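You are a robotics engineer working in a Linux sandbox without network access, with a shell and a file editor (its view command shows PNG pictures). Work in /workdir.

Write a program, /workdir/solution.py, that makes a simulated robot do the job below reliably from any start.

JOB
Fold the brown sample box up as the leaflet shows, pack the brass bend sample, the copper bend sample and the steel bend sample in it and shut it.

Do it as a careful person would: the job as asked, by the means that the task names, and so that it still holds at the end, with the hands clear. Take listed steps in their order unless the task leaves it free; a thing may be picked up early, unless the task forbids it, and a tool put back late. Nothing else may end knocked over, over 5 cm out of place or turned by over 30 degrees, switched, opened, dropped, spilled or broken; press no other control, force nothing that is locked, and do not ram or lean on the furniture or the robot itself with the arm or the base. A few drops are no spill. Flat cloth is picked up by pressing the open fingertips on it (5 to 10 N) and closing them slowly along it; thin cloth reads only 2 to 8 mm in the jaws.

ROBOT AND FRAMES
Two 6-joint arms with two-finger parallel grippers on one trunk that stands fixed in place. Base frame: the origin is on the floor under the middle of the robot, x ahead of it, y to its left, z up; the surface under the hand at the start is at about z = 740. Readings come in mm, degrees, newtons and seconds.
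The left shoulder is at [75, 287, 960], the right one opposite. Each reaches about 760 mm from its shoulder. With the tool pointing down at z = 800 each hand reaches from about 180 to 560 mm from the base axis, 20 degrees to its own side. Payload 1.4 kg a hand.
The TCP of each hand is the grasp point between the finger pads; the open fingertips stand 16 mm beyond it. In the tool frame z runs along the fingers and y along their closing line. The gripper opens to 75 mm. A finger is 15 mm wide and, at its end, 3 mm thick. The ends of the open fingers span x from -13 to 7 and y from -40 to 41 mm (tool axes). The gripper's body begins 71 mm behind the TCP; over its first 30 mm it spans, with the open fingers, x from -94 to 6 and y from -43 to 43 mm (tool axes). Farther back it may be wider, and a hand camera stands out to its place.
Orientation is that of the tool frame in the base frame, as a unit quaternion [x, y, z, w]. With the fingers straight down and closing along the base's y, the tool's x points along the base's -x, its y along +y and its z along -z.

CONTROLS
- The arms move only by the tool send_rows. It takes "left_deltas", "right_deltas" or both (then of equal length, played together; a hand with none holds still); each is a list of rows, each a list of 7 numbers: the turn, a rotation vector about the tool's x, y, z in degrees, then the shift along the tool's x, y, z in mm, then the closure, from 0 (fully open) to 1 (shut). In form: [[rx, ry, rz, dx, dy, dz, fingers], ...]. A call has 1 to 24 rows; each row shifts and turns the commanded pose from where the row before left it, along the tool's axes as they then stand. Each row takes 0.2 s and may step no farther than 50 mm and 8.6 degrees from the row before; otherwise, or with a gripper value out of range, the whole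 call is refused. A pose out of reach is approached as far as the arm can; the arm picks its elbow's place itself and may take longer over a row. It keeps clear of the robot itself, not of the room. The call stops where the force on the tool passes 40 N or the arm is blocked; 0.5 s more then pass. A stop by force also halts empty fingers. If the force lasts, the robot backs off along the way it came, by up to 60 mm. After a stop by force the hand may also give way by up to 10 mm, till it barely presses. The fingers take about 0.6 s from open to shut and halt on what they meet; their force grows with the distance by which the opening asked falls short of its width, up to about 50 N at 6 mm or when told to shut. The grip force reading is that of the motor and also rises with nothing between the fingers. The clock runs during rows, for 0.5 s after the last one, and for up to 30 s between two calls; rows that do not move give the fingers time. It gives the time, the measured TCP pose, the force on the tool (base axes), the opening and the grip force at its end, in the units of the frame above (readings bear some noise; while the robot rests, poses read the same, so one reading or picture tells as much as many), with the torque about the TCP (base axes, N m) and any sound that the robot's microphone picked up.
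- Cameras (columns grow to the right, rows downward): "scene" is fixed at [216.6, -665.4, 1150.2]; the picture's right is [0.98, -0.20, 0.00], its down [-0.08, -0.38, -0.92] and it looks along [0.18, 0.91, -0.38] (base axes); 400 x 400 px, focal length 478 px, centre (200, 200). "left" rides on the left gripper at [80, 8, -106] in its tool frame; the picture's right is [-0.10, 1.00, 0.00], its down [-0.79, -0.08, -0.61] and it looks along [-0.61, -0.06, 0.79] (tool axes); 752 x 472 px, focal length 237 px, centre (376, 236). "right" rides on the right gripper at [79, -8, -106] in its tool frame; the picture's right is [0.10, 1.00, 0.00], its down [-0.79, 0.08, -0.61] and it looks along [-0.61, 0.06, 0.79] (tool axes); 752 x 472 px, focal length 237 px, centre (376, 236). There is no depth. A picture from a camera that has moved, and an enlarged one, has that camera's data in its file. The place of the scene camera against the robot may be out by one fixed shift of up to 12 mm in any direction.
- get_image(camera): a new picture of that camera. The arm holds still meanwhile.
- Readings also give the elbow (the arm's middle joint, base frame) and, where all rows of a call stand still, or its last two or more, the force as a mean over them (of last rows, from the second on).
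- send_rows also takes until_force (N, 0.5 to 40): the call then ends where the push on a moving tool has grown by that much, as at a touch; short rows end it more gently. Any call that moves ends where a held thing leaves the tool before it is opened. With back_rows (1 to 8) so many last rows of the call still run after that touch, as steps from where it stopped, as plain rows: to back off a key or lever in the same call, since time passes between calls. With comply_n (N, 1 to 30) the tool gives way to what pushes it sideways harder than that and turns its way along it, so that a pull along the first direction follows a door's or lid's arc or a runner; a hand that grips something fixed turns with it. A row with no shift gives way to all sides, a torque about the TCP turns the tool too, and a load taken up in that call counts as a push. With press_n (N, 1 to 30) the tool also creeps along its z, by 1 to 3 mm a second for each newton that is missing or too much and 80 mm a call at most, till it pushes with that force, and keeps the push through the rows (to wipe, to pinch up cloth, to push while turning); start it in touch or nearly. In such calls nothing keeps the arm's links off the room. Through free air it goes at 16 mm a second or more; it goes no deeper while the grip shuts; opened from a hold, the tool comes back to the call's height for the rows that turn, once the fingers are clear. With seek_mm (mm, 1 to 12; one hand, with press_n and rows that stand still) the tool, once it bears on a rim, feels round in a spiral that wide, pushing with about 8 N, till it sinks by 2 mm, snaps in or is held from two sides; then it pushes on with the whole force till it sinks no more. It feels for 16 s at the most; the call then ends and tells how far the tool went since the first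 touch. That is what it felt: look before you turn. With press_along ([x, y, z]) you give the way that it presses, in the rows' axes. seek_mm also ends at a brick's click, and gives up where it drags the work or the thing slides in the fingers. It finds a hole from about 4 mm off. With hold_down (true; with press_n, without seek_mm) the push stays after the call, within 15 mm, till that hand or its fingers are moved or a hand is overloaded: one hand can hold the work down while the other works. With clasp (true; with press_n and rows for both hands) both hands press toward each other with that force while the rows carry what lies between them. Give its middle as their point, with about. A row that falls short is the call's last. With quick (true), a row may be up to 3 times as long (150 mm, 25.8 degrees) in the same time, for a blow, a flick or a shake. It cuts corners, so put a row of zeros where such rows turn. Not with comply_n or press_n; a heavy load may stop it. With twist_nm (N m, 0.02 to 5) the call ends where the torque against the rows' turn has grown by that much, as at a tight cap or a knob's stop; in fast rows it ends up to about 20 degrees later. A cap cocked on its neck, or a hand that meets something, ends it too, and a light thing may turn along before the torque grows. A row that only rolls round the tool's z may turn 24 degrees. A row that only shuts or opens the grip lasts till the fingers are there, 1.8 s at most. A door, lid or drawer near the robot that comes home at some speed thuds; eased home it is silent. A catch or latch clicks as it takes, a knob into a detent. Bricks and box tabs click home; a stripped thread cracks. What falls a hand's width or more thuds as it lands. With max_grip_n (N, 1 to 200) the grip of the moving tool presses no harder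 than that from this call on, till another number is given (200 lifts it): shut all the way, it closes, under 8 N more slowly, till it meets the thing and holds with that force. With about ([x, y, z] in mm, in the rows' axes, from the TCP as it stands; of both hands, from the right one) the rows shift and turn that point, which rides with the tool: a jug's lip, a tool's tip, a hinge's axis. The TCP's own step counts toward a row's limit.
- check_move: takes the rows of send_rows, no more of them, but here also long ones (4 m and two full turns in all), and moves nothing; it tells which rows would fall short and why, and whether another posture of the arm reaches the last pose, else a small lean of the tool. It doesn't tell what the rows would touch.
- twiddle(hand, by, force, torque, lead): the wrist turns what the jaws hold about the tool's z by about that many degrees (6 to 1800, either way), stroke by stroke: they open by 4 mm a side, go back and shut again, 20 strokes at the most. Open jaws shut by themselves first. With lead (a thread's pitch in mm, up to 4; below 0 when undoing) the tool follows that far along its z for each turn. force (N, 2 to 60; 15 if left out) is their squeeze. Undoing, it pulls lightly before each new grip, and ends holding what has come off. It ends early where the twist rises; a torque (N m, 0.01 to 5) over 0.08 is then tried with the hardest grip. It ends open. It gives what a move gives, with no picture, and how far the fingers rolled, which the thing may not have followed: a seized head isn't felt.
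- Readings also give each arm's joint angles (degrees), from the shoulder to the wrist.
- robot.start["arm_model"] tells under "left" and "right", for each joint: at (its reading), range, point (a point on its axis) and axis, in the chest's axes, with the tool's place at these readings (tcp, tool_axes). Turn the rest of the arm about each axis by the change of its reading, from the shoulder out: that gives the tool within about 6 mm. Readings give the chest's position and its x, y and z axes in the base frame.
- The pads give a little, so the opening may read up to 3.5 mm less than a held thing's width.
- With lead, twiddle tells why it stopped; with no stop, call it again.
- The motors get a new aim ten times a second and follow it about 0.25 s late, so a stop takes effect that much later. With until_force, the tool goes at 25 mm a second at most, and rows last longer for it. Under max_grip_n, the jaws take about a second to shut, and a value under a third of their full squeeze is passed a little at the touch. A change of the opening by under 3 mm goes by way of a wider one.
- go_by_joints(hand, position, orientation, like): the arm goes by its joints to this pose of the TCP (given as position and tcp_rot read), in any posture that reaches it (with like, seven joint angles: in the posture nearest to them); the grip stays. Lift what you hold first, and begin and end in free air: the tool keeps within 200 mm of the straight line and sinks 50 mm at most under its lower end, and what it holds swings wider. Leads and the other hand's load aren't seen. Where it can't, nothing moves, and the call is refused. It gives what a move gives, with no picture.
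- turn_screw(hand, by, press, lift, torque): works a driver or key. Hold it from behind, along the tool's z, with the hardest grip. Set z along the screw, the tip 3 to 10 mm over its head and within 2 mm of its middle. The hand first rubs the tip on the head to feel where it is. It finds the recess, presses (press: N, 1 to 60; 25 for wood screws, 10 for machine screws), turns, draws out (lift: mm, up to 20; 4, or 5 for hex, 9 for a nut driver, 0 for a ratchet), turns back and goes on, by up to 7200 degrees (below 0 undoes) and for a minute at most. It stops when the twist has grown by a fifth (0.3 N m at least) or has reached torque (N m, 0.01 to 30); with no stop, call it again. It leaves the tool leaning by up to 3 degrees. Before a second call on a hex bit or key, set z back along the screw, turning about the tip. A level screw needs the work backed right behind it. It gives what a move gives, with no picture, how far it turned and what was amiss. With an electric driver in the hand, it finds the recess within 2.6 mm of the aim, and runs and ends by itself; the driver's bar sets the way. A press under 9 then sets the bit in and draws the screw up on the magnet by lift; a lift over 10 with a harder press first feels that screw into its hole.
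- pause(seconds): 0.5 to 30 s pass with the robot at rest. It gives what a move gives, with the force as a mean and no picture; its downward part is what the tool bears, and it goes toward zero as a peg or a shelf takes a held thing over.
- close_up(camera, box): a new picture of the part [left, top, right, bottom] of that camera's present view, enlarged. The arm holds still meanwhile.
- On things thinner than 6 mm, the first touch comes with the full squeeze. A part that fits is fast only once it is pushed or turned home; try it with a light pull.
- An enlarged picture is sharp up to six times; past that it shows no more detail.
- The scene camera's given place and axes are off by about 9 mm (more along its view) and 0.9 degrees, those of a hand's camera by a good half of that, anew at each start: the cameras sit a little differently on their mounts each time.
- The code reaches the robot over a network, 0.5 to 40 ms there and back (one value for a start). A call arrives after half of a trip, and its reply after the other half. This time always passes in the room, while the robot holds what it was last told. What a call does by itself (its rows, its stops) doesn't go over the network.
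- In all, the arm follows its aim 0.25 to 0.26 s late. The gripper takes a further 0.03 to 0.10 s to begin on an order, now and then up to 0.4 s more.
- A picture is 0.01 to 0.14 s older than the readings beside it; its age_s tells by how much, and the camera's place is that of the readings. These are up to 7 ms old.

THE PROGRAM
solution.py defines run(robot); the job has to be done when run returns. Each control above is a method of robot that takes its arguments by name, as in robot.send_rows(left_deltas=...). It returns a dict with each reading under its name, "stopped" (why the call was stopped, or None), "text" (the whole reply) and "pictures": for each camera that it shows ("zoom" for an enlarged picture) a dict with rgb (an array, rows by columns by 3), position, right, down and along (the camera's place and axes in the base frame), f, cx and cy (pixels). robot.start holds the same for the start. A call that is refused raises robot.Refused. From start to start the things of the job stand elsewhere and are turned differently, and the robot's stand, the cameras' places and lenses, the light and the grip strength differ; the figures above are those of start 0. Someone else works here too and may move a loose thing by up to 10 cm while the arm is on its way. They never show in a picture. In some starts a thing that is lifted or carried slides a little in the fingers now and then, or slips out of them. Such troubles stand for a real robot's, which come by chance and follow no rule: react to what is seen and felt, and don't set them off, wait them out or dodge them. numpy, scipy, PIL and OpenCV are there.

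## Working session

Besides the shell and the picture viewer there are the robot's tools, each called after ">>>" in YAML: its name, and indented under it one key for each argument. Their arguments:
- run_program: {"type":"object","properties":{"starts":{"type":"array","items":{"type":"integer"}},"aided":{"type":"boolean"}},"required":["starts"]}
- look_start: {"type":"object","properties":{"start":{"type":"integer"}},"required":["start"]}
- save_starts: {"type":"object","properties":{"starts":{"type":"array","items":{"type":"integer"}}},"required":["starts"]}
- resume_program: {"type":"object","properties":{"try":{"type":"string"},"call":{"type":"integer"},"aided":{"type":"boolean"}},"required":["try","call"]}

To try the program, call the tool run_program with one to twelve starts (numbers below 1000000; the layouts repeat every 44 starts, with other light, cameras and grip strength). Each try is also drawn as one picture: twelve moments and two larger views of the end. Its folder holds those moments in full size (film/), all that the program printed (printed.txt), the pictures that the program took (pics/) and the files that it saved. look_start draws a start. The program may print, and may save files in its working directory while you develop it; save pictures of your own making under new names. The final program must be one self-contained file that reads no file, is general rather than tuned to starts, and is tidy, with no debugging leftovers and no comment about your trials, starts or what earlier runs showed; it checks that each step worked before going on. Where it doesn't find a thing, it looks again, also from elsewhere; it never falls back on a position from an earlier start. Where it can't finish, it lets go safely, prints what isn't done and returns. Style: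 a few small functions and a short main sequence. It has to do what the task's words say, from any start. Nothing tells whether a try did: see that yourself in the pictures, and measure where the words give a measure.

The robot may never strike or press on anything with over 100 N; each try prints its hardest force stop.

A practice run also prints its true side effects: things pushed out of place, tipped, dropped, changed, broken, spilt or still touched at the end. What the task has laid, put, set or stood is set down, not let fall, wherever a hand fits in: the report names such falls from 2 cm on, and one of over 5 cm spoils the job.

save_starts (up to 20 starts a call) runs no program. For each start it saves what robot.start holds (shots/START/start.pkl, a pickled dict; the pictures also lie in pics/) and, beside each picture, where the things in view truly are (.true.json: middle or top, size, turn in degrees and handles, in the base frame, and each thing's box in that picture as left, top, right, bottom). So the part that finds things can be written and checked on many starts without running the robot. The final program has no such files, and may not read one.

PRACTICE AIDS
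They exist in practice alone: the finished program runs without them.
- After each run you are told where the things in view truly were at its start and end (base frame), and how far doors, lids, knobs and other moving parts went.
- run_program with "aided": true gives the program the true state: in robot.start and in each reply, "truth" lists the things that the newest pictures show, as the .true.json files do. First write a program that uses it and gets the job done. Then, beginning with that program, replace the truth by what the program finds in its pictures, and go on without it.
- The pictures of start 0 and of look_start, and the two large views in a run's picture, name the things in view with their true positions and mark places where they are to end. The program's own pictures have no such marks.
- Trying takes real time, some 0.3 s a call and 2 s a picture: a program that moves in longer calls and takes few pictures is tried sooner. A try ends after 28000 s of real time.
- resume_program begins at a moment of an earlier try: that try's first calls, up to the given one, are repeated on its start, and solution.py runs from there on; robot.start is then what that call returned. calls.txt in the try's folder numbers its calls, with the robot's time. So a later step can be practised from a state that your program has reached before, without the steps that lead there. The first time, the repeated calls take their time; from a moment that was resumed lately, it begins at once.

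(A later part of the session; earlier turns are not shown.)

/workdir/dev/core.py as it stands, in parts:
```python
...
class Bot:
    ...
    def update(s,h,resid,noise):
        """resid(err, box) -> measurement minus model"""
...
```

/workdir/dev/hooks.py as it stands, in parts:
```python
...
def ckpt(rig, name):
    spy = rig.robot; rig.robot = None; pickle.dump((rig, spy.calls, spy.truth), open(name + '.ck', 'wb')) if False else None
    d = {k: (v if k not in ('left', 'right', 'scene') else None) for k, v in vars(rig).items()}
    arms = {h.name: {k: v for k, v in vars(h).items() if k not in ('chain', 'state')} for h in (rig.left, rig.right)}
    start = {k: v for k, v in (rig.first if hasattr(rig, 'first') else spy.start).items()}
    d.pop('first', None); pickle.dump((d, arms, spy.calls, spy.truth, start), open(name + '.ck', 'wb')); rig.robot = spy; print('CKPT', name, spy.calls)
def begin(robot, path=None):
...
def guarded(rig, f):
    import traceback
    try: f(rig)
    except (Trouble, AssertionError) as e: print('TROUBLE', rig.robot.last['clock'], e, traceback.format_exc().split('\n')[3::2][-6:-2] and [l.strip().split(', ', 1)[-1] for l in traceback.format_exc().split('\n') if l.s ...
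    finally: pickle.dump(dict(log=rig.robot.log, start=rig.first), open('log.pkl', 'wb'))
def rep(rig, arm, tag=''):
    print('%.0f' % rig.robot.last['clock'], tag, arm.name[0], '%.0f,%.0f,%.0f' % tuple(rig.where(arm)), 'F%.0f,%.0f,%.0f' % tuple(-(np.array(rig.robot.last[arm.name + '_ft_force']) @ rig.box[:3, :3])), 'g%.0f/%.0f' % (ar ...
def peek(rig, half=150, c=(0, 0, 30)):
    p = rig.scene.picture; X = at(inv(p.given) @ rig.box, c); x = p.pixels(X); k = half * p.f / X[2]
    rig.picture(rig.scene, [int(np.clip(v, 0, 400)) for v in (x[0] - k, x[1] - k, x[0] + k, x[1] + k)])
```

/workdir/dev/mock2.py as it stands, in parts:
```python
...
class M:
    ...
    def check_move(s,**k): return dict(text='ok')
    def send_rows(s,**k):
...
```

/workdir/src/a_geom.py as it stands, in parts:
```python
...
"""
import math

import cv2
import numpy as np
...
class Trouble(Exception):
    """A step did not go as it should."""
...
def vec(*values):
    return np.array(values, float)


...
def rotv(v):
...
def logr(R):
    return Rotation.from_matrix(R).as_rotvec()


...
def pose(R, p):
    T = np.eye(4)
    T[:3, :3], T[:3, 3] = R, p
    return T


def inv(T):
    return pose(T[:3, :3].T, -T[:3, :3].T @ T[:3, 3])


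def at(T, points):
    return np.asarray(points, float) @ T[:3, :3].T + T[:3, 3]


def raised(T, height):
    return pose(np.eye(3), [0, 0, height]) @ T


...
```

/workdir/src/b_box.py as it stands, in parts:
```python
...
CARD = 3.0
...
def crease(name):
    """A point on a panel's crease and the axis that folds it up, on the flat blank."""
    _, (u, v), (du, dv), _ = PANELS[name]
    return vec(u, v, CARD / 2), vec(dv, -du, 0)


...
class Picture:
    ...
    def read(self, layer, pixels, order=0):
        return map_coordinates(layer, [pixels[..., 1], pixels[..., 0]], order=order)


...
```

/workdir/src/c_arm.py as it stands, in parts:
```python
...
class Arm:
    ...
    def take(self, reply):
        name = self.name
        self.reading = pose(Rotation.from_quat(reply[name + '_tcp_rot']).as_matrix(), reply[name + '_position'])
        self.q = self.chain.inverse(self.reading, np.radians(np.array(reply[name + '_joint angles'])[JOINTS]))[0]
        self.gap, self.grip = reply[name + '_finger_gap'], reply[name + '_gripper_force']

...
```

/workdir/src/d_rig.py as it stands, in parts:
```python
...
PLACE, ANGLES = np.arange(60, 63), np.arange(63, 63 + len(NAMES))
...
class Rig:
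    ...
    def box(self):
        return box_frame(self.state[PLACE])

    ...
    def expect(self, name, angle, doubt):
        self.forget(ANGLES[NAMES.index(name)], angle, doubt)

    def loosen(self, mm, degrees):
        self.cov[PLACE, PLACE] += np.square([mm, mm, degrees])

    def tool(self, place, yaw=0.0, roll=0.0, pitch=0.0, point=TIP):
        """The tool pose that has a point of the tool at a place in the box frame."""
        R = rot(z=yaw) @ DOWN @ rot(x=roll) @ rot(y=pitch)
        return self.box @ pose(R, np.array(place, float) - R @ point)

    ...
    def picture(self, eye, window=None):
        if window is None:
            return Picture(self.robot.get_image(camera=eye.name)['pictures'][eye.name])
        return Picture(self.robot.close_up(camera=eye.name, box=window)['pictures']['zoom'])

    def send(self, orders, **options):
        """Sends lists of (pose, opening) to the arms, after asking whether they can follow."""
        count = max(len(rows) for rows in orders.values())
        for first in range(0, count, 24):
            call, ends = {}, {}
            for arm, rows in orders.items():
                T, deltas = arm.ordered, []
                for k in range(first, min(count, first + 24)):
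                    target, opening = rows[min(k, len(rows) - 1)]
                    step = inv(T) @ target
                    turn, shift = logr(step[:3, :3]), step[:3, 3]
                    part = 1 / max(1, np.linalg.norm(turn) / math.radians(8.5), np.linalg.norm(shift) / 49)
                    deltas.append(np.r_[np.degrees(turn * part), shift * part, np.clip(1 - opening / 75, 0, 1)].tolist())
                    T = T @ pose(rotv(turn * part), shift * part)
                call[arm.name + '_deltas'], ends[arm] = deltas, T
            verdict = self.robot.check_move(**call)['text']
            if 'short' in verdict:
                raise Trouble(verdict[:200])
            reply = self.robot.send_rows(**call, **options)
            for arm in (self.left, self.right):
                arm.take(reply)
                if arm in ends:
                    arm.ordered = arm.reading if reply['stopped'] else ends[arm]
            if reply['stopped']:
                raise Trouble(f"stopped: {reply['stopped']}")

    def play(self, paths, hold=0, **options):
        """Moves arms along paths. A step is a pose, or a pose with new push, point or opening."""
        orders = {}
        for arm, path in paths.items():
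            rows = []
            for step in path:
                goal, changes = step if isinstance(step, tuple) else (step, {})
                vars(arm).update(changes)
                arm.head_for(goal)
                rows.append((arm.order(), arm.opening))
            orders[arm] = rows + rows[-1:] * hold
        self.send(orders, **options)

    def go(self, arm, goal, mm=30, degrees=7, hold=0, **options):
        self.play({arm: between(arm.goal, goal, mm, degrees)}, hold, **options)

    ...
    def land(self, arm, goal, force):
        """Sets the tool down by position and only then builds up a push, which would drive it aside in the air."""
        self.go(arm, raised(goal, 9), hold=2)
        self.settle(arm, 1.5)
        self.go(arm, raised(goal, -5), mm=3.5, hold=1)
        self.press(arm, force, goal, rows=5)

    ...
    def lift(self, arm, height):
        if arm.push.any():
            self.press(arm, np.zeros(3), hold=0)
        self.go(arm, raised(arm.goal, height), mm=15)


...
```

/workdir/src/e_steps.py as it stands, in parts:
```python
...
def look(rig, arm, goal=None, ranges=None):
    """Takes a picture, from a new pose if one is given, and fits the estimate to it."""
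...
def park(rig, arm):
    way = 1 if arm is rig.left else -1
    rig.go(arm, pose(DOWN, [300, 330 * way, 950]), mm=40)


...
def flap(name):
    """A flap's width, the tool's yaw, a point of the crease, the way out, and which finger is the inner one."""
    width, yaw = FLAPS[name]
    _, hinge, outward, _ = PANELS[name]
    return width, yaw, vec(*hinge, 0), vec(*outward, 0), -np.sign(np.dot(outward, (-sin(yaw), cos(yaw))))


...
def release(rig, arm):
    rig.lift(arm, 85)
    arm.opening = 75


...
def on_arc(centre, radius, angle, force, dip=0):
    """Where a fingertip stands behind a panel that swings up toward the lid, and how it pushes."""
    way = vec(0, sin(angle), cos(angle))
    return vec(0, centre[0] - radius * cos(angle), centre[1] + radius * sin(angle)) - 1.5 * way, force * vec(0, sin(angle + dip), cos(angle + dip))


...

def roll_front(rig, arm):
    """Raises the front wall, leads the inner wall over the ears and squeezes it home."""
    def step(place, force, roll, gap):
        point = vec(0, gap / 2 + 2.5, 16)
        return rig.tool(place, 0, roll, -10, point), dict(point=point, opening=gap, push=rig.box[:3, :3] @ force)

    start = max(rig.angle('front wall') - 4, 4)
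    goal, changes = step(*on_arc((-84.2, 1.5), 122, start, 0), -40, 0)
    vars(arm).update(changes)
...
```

>>> resume_program:
  try: "053_start13"
  call: 494
  aided: true

```text
start 13: the program ran to its end; ended at 423 s after 31 calls; force stops 0; side effects: sample box is still touched; sample box front is still touched; sample box inner is still touched; picture: runs/054_start13/film.png
truly, at the start (base frame, mm): brown sample box middle [410.0, 108.0, 742.0], turned -9.0 degrees; brass bend sample middle [328.0, -221.0, 749.0], turned 119.0 degrees; brown sample box inside top [411.0, 110.0, 743.0], turned -9.0 degrees; copper bend sample middle [410.0, -242.0, 749.0], turned 131.0 degrees; steel bend sample middle [470.0, -155.0, 749.0], turned -16.0 degrees; brown sample box left front ear middle [289.0, 16.0, 742.0], turned to 0.0 degrees (shut 90.0, open 0.0); brown sample box left side middle [307.0, 125.0, 742.0], turned to -0.0 degrees (shut 90.0, open 0.0); brown sample box front wall middle [393.0, 0.0, 742.0], turned to 0.0 degrees (shut 90.0, open 0.0); brown sample box wall top middle [388.0, -29.0, 742.0], turned to 0.0 degrees (shut 90.0, open 0.0); brown sample box inner wall middle [383.0, -57.0, 742.0], turned to 0.0 degrees (shut 90.0, open 0.0); brown sample box left back ear middle [325.0, 233.0, 742.0], turned to -0.0 degrees (shut 90.0, open 0.0); brown sample box back wall middle [428.0, 216.0, 742.0], turned to -0.1 degrees (shut 90.0, open 0.0); brown sample box right front ear middle [496.0, -17.0, 742.0], turned to 0.0 degrees (shut 90.0, open 0.0); brown sample box right side middle [514.0, 91.0, 742.0], turned to -0.0 degrees (shut 90.0, open 0.0); brown sample box left lid wing middle [353.0, 338.0, 741.0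], turned to 0.0 degrees (shut 90.0, open 0.0); brown sample box right back ear middle [531.0, 199.0, 742.0], turned to -0.0 degrees (shut 90.0, open 0.0)
truly, at the end (base frame, mm): brown sample box middle [388.0, 122.0, 741.0], turned -8.0 degrees; brass bend sample middle [328.0, -221.0, 749.0], turned 119.0 degrees; brown sample box inside top [388.0, 124.0, 743.0], turned -8.0 degrees; copper bend sample middle [410.0, -242.0, 749.0], turned 131.0 degrees; steel bend sample middle [470.0, -155.0, 749.0], turned -15.0 degrees; brown sample box wall top middle [377.0, 41.0, 790.0], turned to 129.3 degrees (shut 90.0, open 0.0); brown sample box inner wall middle [379.0, 60.0, 769.0], turned to 10.3 degrees (shut 90.0, open 0.0); brown sample box front wall middle [377.0, 39.0, 767.0], turned to 90.2 degrees (shut 90.0, open 0.0); brown sample box back wall middle [402.0, 231.0, 742.0], turned to 0.1 degrees (shut 90.0, open 0.0); brown sample box left front ear middle [296.0, 82.0, 767.0], turned to 166.8 degrees (shut 90.0, open 0.0); brown sample box right front ear middle [466.0, 59.0, 767.0], turned to 166.8 degrees (shut 90.0, open 0.0); brown sample box left side middle [297.0, 134.0, 764.0], turned to 60.6 degrees (shut 90.0, open 0.0); brown sample box right side middle [479.0, 110.0, 764.0], turned to 60.4 degrees (shut 90.0, open 0.0); brown sample box left back ear middle [311.0, 242.0, 763.0], turned to -0.8 degrees (shut 90.0, open 0.0); brown sample box right back ear middle [493.0, 218.0, 763.0], turned to -1.0 degrees (shut 90.0, open 0.0); brown sample box lid middle [416.0, 334.0, 742.0], turned to -0.1 degrees (shut 90.0, open 0.0)
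truly, parts that move: brown sample box left front ear turns from 90 (shut) to 0 (open) degrees: 0 at the start, 0 to 172 on the way, 166.8 at the end; brown sample box left side turns from 90 (shut) to 0 (open) degrees: -0 at the start, -0 to 66.4 on the way, 60.6 at the end; brown sample box front wall turns from 90 (shut) to 0 (open) degrees: 0 at the start, 0 to 109.2 on the way, 90.2 at the end; brown sample box wall top turns from 90 (shut) to 0 (open) degrees: 0 at the start, 0 to 129.3 on the way, 129.3 at the end; brown sample box inner wall turns from 90 (shut) to 0 (open) degrees: 0 at the start, 0 to 17.1 on the way, 10.3 at the end; brown sample box left back ear turns from 90 (shut) to 0 (open) degrees: -0 at the start, -0.8 to -0 on the way, -0.8 at the end; brown sample box back wall turns from 90 (shut) to 0 (open) degrees: -0.1 at the start, -0.1 to 0.1 on the way, 0.1 at the end; brown sample box right front ear turns from 90 (shut) to 0 (open) degrees: 0 at the start, 0 to 172 on the way, 166.8 at the end
408 under r -4,-164,38 F2,2,-2 g0/10 NS=66 FS=63 NFE=70 FFE=64 FW=30 WT=5 IW=6 NW=18 FW=16 T=14
410 up r -2,-122,78 F-0,1,3 g50/0 NFE=74 FFE=73 FW=60 WT=7
412 up r -2,-75,82 F2,5,-2 g52/0 NFE=96 FFE=96 FW=92 IW=8
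413 over r -3,-61,76 F3,5,-5 g52/0 NFE=111 FFE=110 FW=99 WT=15 IW=14
415 over r -3,-54,70 F2,4,-6 g52/0 NS=64 NFE=119 FFE=119 FW=101 WT=25 IW=17
416 over r -3,-49,65 F2,4,-8 g52/1 NFE=128 FFE=128 FW=103 WT=33
417 over r -3,-47,61 F1,3,-10 g52/1 NS=65 FS=65 NFE=135 FFE=135 WT=39
418 down r -2,-43,58 F1,6,-11 g48/0 FS=68 NFE=144 FFE=145 FW=106 WT=45
420 down r -2,-38,36 F3,3,-6 g44/1 NS=63 FS=63 NFE=167 FFE=167 FW=109 WT=87 IW=14
422 down r 0,-37,24 F2,3,-5 g38/1 NFE=172 FFE=172 WT=104
!! 423.1 [('stopped', 'stopped in row 5 (right hand): the held thing left the tool; the commanded pose is now the measured one'), ('stopped in row 5 (right hand)', 'the held thing left the tool; the commanded pose is now the measured one')]
TROUBLE 423.1 stopped: stopped in row 5 (right hand): the held thing left the tool; the commanded pose is now the measured one ['line 969, in job', 'line 888, in roll_front', 'line 481, in play']
```

```bash
cd /workdir
python3 - <<'E'
s=open('src/d_rig.py').read()
i=s.index("        count = max(len(rows) for rows in orders.values())"); j=s.index("    def play(self")
s=s[:i]+'''        first, count = 0, max(len(rows) for rows in orders.values())
        while first < count:
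            call, ends, last = {}, {}, min(count, first + 24)
            for arm, rows in orders.items():
                T, deltas = arm.ordered, []
                for k in range(first, last):
                    target, opening = rows[min(k, len(rows) - 1)]
                    step = inv(T) @ target
                    turn, shift = logr(step[:3, :3]), step[:3, 3]
                    part = 1 / max(1, np.linalg.norm(turn) / math.radians(8.5), np.linalg.norm(shift) / 49)
                    deltas.append(np.r_[np.degrees(turn * part), shift * part, np.clip(1 - opening / 75, 0, 1)].tolist())
                    T = T @ pose(rotv(turn * part), shift * part)
                call[arm.name + '_deltas'], ends[arm] = deltas, T
            verdict = self.robot.check_move(**call)['text']
            if 'short' in verdict:
                raise Trouble(verdict[:200])
            reply = self.robot.send_rows(**call, **options)
            stop = reply['stopped']
            for arm in (self.left, self.right):
                arm.take(reply)
                if arm in ends:
                    arm.ordered = arm.reading if stop else ends[arm]
            if stop and 'left the tool' not in stop:
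                raise Trouble(stop)
            first = first + int(re.search(r'row (\\d+)', stop).group(1)) - 1 if stop else last

'''+s[j:]
open('src/d_rig.py','w').write(s)
s=open('src/a_geom.py').read().replace("import math\n","import math\nimport re\n"); open('src/a_geom.py','w').write(s)
s=open('src/e_steps.py').read()
i=s.index("def roll_front")
s=s[:i]+'''def stand_side(rig, arm, name):
    """Holds the base down with the inner fingertip and closes the outer finger until the side stands upright."""
    _, yaw, _, outward, inner = flap(name)

    def step(gap):
        point = vec(6, inner * (gap / 2 + 1.2), 16)
        return rig.tool(70 * outward + (0, 15, CARD), yaw, 2 * inner, -22, point), dict(point=point, opening=gap)

    goal, changes = step(52)
    vars(arm).update(changes)
    rig.go(arm, raised(goal, 75), hold=1)
    rig.land(arm, goal, (0, 0, -15))
    rig.play({arm: [step(gap) for gap in np.linspace(52, 4, 9)[1:]]}, 2, max_grip_n=8)
    rep(rig, arm, 'stood')


def free_side(rig, arm):
    """Opens the fingers about the inner tip and lifts them off."""
    inner, path = np.sign(arm.point[1]), []
    for gap in (16, 28, 40, 52):
        point = vec(6, inner * (gap / 2 + 1.2), 16)
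        path.append((pose(arm.goal[:3, :3], at(arm.goal, arm.point - point)), dict(point=point, opening=gap)))
    rig.play({arm: path})
    rig.lift(arm, 75)


def front_step(rig, place, force, roll, gap):
    point = vec(0, gap / 2 + 1.2, 16)
    return rig.tool(place - vec(15, 0, 0), 0, roll, -10, point), dict(point=point, opening=gap, push=rig.box[:3, :3] @ force)


def raise_front(rig, arm):
    """Pushes the front wall up against the ears and leads the inner wall over them until it is nearly level."""
    start = max(rig.angle('front wall') - 4, 4)
    goal, changes = front_step(rig, *on_arc((-84.2, 1.5), 122, start, 0), -43, 0)
    vars(arm).update(changes)
    rig.go(arm, raised(goal, 60), max_grip_n=30)
    rig.go(arm, goal, mm=12)
    under = [front_step(rig, *on_arc((-84.2, 1.5), radius, start, 0), -43, 0) for radius in (110, 98, 88, 88)]
    up = [front_step(rig, *on_arc((-84.2, 1.5), 87, start + (98 - start) * t, min(2.5, 12 * t), 35), -43, min(54, 100 * t))
          for t in np.linspace(0, 1, 13)[1:]]
    rig.play({arm: under + up})
    rep(rig, arm, 'up')
    for part in np.split(np.linspace(0, 1, 13)[1:], 3):
        rig.play({arm: [front_step(rig, *on_arc((-84.2, 52.4), 38, 110 + 62 * t, min(6.5, 2.5 + 16 * t), 15), -43, 54) for t in part]})
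        rep(rig, arm, 'over')


def lock_front(rig, arm):
    """Pinches the inner wall down against the front wall until its tabs snap into their slots."""
    path = []
    for angle in np.linspace(172, 270, 13)[1:]:
        place, force = on_arc((-77.3, 52.4), 31, angle, 8)
        _, across, up = place - (0, -86, 22)
        path.append(front_step(rig, place, force * (0, 0, 1), -math.degrees(math.atan2(up, across)), math.hypot(across, up) - 1.2))
    for k in range(0, 12, 3):
        rig.play({arm: path[k:k + 3]}, max_grip_n=30)
        rep(rig, arm, 'down')
    arm.opening = 0
    rig.play({arm: [arm.goal] * 4}, max_grip_n=50)
    rep(rig, arm, 'shut')
    rig.picture(rig.left)
    arm.opening = 30
    rig.play({arm: [arm.goal] * 3})
    rig.lift(arm, 70)
    rep(rig, arm, 'free')
'''
open('src/e_steps.py','w').write(s)
E
cat > dev/x6.py <<'E'
def job(rig):
    L, R = rig.left, rig.right
    park(rig, R); release(rig, L)
    stand_side(rig, L, 'near side')
    rig.loosen(3, 2); rig.expect('near side', 90, 2)
    look(rig, R, rig.tool((-30, -150, 100), 0, -10, -10)); print(rig.state[PLACE])
    raise_front(rig, R); rig.picture(L); ckpt(rig, 'level')
    free_side(rig, L); rep(rig, L, 'off'); rig.picture(L)
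    stand_side(rig, L, 'far side'); rig.picture(L); ckpt(rig, 'both')
    lock_front(rig, R); park(rig, R); free_side(rig, L); rep(rig, L, 'off'); park(rig, L); peek(rig)
    ckpt(rig, 'rolled')
def run(robot): guarded(begin(robot, '053_start13/scooped'), job)
E
sh dev/mk2 x6 13 60 | cut -c1-150 | tail -n 6
```

```text
CKPT level 524
CKPT both 540
CKPT rolled 566
time 62.6
lock_front arms -7
park arms 6
```

```bash
cd /workdir && sed -i 's/rig.tool(70 \* outward + (0, 15, CARD), yaw, 2 \* inner, -22, point)/rig.tool(70 * outward + (0, 30 + 15 * outward[0], CARD), yaw, 2 * inner, -26, point)/' src/e_steps.py && sh dev/mk2 x6 13 60 | cut -c1-150 | tail -n 3
```

```text
CKPT rolled 566
time 62.6
lock_front arms 10
```

>>> resume_program:
  try: "053_start13"
  call: 494
  aided: true

```text
start 13: the program ran to its end; ended at 478 s after 90 calls; force stops 0; side effects: none; picture: runs/055_start13/film.png
truly, at the start (base frame, mm): brown sample box middle [410.0, 108.0, 742.0], turned -9.0 degrees; brass bend sample middle [328.0, -221.0, 749.0], turned 119.0 degrees; brown sample box inside top [411.0, 110.0, 743.0], turned -9.0 degrees; copper bend sample middle [410.0, -242.0, 749.0], turned 131.0 degrees; steel bend sample middle [470.0, -155.0, 749.0], turned -16.0 degrees; brown sample box left front ear middle [289.0, 16.0, 742.0], turned to 0.0 degrees (shut 90.0, open 0.0); brown sample box left side middle [307.0, 125.0, 742.0], turned to -0.0 degrees (shut 90.0, open 0.0); brown sample box front wall middle [393.0, 0.0, 742.0], turned to 0.0 degrees (shut 90.0, open 0.0); brown sample box wall top middle [388.0, -29.0, 742.0], turned to 0.0 degrees (shut 90.0, open 0.0); brown sample box inner wall middle [383.0, -57.0, 742.0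], turned to 0.0 degrees (shut 90.0, open 0.0); brown sample box left back ear middle [325.0, 233.0, 742.0], turned to -0.0 degrees (shut 90.0, open 0.0); brown sample box back wall middle [428.0, 216.0, 742.0], turned to -0.1 degrees (shut 90.0, open 0.0); brown sample box right front ear middle [496.0, -17.0, 742.0], turned to 0.0 degrees (shut 90.0, open 0.0); brown sample box right side middle [514.0, 91.0, 742.0], turned to -0.0 degrees (shut 90.0, open 0.0); brown sample box left lid wing middle [353.0, 338.0, 741.0], turned to 0.0 degrees (shut 90.0, open 0.0); brown sample box right back ear middle [531.0, 199.0, 742.0], turned to -0.0 degrees (shut 90.0, open 0.0)
truly, at the end (base frame, mm): brown sample box middle [409.0, 128.0, 741.0], turned -16.0 degrees; brass bend sample middle [328.0, -221.0, 749.0], turned 119.0 degrees; brown sample box inside top [410.0, 130.0, 743.0], turned -16.0 degrees; copper bend sample middle [410.0, -242.0, 749.0], turned 131.0 degrees; steel bend sample middle [470.0, -155.0, 749.0], turned -15.0 degrees; brown sample box left back ear middle [355.0, 257.0, 766.0], turned to -0.8 degrees (shut 90.0, open 0.0); brown sample box left lid wing middle [379.0, 363.0, 748.0], turned to 18.1 degrees (shut 90.0, open 0.0); brown sample box left side middle [325.0, 152.0, 766.0], turned to 71.7 degrees (shut 90.0, open 0.0); brown sample box lid middle [467.0, 334.0, 741.0], turned to 0.0 degrees (shut 90.0, open 0.0); brown sample box back wall middle [439.0, 234.0, 741.0], turned to -0.0 degrees (shut 90.0, open 0.0); brown sample box lid flap middle [494.0, 430.0, 747.0], turned to 13.8 degrees (shut 90.0, open 0.0); brown sample box right back ear middle [523.0, 210.0, 766.0], turned to -1.0 degrees (shut 90.0, open 0.0); brown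 sample box right lid wing middle [558.0, 312.0, 747.0], turned to 16.3 degrees (shut 90.0, open 0.0); brown sample box left front ear middle [326.0, 57.0, 774.0], turned to 69.7 degrees (shut 90.0, open 0.0); brown sample box right side middle [493.0, 105.0, 766.0], turned to 72.7 degrees (shut 90.0, open 0.0); brown sample box inner wall middle [365.0, -30.0, 761.0], turned to 5.2 degrees (shut 90.0, open 0.0)
truly, parts that move: brown sample box left front ear turns from 90 (shut) to 0 (open) degrees: 0 at the start, 0 to 83.8 on the way, 69.7 at the end; brown sample box left side turns from 90 (shut) to 0 (open) degrees: -0 at the start, -0 to 91.4 on the way, 71.7 at the end; brown sample box front wall turns from 90 (shut) to 0 (open) degrees: 0 at the start, -0.1 to 29.6 on the way, 10.2 at the end; brown sample box wall top turns from 90 (shut) to 0 (open) degrees: 0 at the start, 0 to 5 on the way, 4.5 at the end; brown sample box inner wall turns from 90 (shut) to 0 (open) degrees: 0 at the start, 0 to 5.7 on the way, 5.2 at the end; brown sample box left back ear turns from 90 (shut) to 0 (open) degrees: -0 at the start, -0.8 to -0 on the way, -0.8 at the end; brown sample box back wall turns from 90 (shut) to 0 (open) degrees: -0.1 at the start, -0.1 to 0.5 on the way, -0 at the end; brown sample box right front ear turns from 90 (shut) to 0 (open) degrees: 0 at the start, 0 to 63.8 on the way, 63.2 at the end
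422 stood l -78,18,1 F2,-1,-14 g12/2 NS=88 FS=63 NFE=73 FFE=64 FW=16 WT=5 IW=6 NW=18 FW=16 T=14
  look right (90, 58) [ 0.5 -1.1  0.1] [379.6 121.6  -7.8]
  look right (14, 110) [-19.2  -1.6   0.5] [396.2 102.8 -24. ]
[396.2 102.8 -24. ]
434 up r -16,-77,83 F-0,3,-0 g54/0 NS=91 FW=4
435 over r -18,-73,62 F1,2,-0 g54/0 
437 over r -20,-78,39 F1,4,-2 g54/0 
438 over r -20,-75,34 F2,8,-14 g54/0 NFE=70 FW=-0
CKPT level 530
442 off l -90,3,78 F0,0,1 g52/0 NS=73
454 stood l 63,43,1 F-4,0,-14 g16/1 FS=80
CKPT both 552
456 down r -20,-69,23 F0,1,-5 g43/0 FS=87
457 down r -19,-74,13 F1,3,-3 g39/0 
458 down r -15,-72,15 F1,4,-1 g22/0 NFE=67 FW=9
459 down r -13,-75,23 F1,4,-2 g9/0 NS=71 NFE=74
!! 460.8 [('stopped', 'stopped in row 4 (left hand): the held thing left the tool; the commanded pose is now the measured one'), ('stopped in row 4 (left hand)', 'the held thing left the tool; the commanded pose is now the measured one')]
462 shut r -26,-63,25 F3,4,0 g2/52 NFE=84
!! 462.7 [('stopped', 'stopped in row 2 (left hand): the held thing left the tool; the commanded pose is now the measured one'), ('stopped in row 2 (left hand)', 'the held thing left the tool; the commanded pose is now the measured one')]
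467 free r -15,-75,87 F1,0,1 g30/0 NFE=70
474 off l 88,41,115 F0,-0,2 g52/0 FS=73
CKPT rolled 584
```

```bash
cd /workdir; wc -l src/*.py dev/*.py; ls; cat dev/x6.py dev/hooks.py
```

```text
    83 src/a_geom.py
   176 src/b_box.py
   135 src/c_arm.py
   248 src/d_rig.py
   289 src/e_steps.py
    22 dev/armfit.py
    13 dev/bodyfit.py
    19 dev/calprep.py
   196 dev/core.py
    17 dev/e1.py
    15 dev/e10.py
    20 dev/e11.py
    21 dev/e12.py
    29 dev/e13.py
    34 dev/e14.py
    30 dev/e2.py
    19 dev/e3.py
    17 dev/e4.py
    20 dev/e5.py
    17 dev/e6.py
    16 dev/e7.py
    13 dev/e8.py
    17 dev/e9.py
    72 dev/hooks.py
    40 dev/kin.py
    10 dev/lg.py
    37 dev/lib0.py
    20 dev/mock.py
    46 dev/mock2.py
    17 dev/mont.py
    33 dev/pm.py
    21 dev/reach.py
    18 dev/reach2.py
    20 dev/t_fit.py
    18 dev/top.py
    51 dev/vis0.py
    13 dev/vis1.py
    15 dev/x1.py
    25 dev/x2.py
    39 dev/x3.py
    10 dev/x4.py
    12 dev/x5.py
    12 dev/x6.py
    30 dev/x7.py
  2025 total
__pycache__
dev
pics
runs
shots
solution.py
src
start0
def job(rig):
    L, R = rig.left, rig.right
    park(rig, R); release(rig, L)
    stand_side(rig, L, 'near side')
    rig.loosen(3, 2); rig.expect('near side', 90, 2)
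    look(rig, R, rig.tool((-30, -150, 100), 0, -10, -10)); print(rig.state[PLACE])
    raise_front(rig, R); rig.picture(L); ckpt(rig, 'level')
    free_side(rig, L); rep(rig, L, 'off'); rig.picture(L)
    stand_side(rig, L, 'far side'); rig.picture(L); ckpt(rig, 'both')
    lock_front(rig, R); park(rig, R); free_side(rig, L); rep(rig, L, 'off'); park(rig, L); peek(rig)
    ckpt(rig, 'rolled')
def run(robot): guarded(begin(robot, '053_start13/scooped'), job)


# ================================================================ development only
import pickle, time
np.set_printoptions(precision=1, suppress=True, linewidth=220)
TRUE = {'near': 'left', 'far': 'right'}
def true_name(n): return 'brown sample box ' + {'tuck': 'lid flap', 'near wing': 'left lid wing', 'far wing': 'right lid wing'}.get(n, ' '.join(TRUE.get(w, w) for w in n.split()))
class Spy:
    def __init__(s, robot):
        s.r, s.start, s.Refused, s.calls, s.log, s.rig, s.last, s.truth = robot, robot.start, robot.Refused, 0, [], None, robot.start, {}
        s.truth.update({t['name']: t for t in robot.start.get('truth') or []})
    def __getattr__(s, n):
        def call(**k):
            r = getattr(s.r, n)(**k); s.calls += 1
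            if n == 'check_move': return r
            s.truth.update({t['name']: t for t in r.get('truth') or []})
            e = dict(kind=n, call=s.calls, state=s.rig.state.copy(), opt={a: b for a, b in k.items() if 'deltas' not in a}, true={a: s.truth[true_name(a)]['now'] for a in NAMES[1:] if true_name(a) in s.truth}, tbox=s.truth.get('brown sample box'))
            if n in ('get_image', 'close_up'):
                p = dict(list(r['pictures'].values())[0]); p['rgb'] = cv2.imencode('.jpg', p['rgb'], [cv2.IMWRITE_JPEG_QUALITY, 96, cv2.IMWRITE_JPEG_SAMPLING_FACTOR, 0x111111])[1]; e['pic'] = p; e['cov'] = s.rig.cov.astype(np.float32)
            else:
                s.last = r
                odd = [(a, v) for a, v in r.items() if not a.startswith(('left_', 'right_', 'chest', 'clock', 'text', 'truth', 'pictures')) and 'allow' not in a and 'so far' not in a and v]
                if odd: print('!!', r['clock'], odd)
            e['r'] = {a: v for a, v in s.last.items() if a not in ('pictures', 'text', 'truth', 'arm_model')}
            e['arms'] = {h.name: dict(goal=h.goal, point=h.point, push=h.push, ordered=h.ordered, opening=h.opening) for h in (s.rig.left, s.rig.right)}
            s.log.append(e); return r
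        return call
    def now(s, n): return s.truth.get(true_name(n), {}).get('now', np.nan)
def ab(n): return ''.join(w[0] for w in n.split()).upper()
SHOWN = {}
def angles(rig, least=1.5):
    new = {n: rig.robot.now(n) for n in NAMES[1:] if abs(rig.robot.now(n) - SHOWN.get(n, 0)) > least}; SHOWN.update(new)
    return ' '.join('%s=%.0f' % (ab(n), a) for n, a in new.items())
LINE = []
def note(what, rig, arm, name, tag):
    z = (inv(rig.box) @ arm.pose)[:3, 2]
    if tag == 'land': LINE[:] = ['%.0f %s %.0f' % (rig.robot.last['clock'], name, rig.robot.now(name))]
    elif tag == 'end':
        print(*LINE, '-> %.0f (seen %.0f)' % (rig.robot.now(name), rig.angle(name)), rig.state[PLACE].round().astype(int))
    else: LINE.append('g%.0f/%.0fN:%.0f' % (arm.gap, arm.grip, rig.robot.now(name)))
_fit_box = fit_box
def fit_box(rig, eye, picture, *a, **k):
    before = (inv(rig.box) @ eye.pose)[:3, 3] if hasattr(eye, 'pose') else 0
    r = _fit_box(rig, eye, picture, *a, **k)
    if hasattr(eye, 'pose') and (VERBOSE or r[0] < 3 * r[1] + 20): print('  look', eye.name, r, (inv(rig.box) @ eye.pose)[:3, 3] - before, rig.state[PLACE])
    return r
VERBOSE = False
def ckpt(rig, name):
    spy = rig.robot; rig.robot = None; pickle.dump((rig, spy.calls, spy.truth), open(name + '.ck', 'wb')) if False else None
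    d = {k: (v if k not in ('left', 'right', 'scene') else None) for k, v in vars(rig).items()}
    arms = {h.name: {k: v for k, v in vars(h).items() if k not in ('chain', 'state')} for h in (rig.left, rig.right)}
    start = {k: v for k, v in (rig.first if hasattr(rig, 'first') else spy.start).items()}
    d.pop('first', None); pickle.dump((d, arms, spy.calls, spy.truth, start), open(name + '.ck', 'wb')); rig.robot = spy; print('CKPT', name, spy.calls)
def begin(robot, path=None):
    spy = Spy(robot)
    if path:
        d, arms, spy.calls, spy.truth, start = pickle.load(open('/workdir/runs/' + path + '.ck', 'rb')); spy.start = start
    rig = Rig(spy); spy.rig = rig; rig.first = spy.start
    if path:
        rig.state[:] = d.pop('state'); vars(rig).update({k: v for k, v in d.items() if v is not None})
        for h in (rig.left, rig.right): vars(h).update(arms[h.name])
    return rig
def guarded(rig, f):
    import traceback
    try: f(rig)
    except (Trouble, AssertionError) as e: print('TROUBLE', rig.robot.last['clock'], e, traceback.format_exc().split('\n')[3::2][-6:-2] and [l.strip().split(', ', 1)[-1] for l in traceback.format_exc().split('\n') if l.strip().startswith('File')][1:4])
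    finally: pickle.dump(dict(log=rig.robot.log, start=rig.first), open('log.pkl', 'wb'))
def rep(rig, arm, tag=''):
    print('%.0f' % rig.robot.last['clock'], tag, arm.name[0], '%.0f,%.0f,%.0f' % tuple(rig.where(arm)), 'F%.0f,%.0f,%.0f' % tuple(-(np.array(rig.robot.last[arm.name + '_ft_force']) @ rig.box[:3, :3])), 'g%.0f/%.0f' % (arm.gap, arm.grip), angles(rig))
def peek(rig, half=150, c=(0, 0, 30)):
    p = rig.scene.picture; X = at(inv(p.given) @ rig.box, c); x = p.pixels(X); k = half * p.f / X[2]
    rig.picture(rig.scene, [int(np.clip(v, 0, 400)) for v in (x[0] - k, x[1] - k, x[0] + k, x[1] + k)])
```

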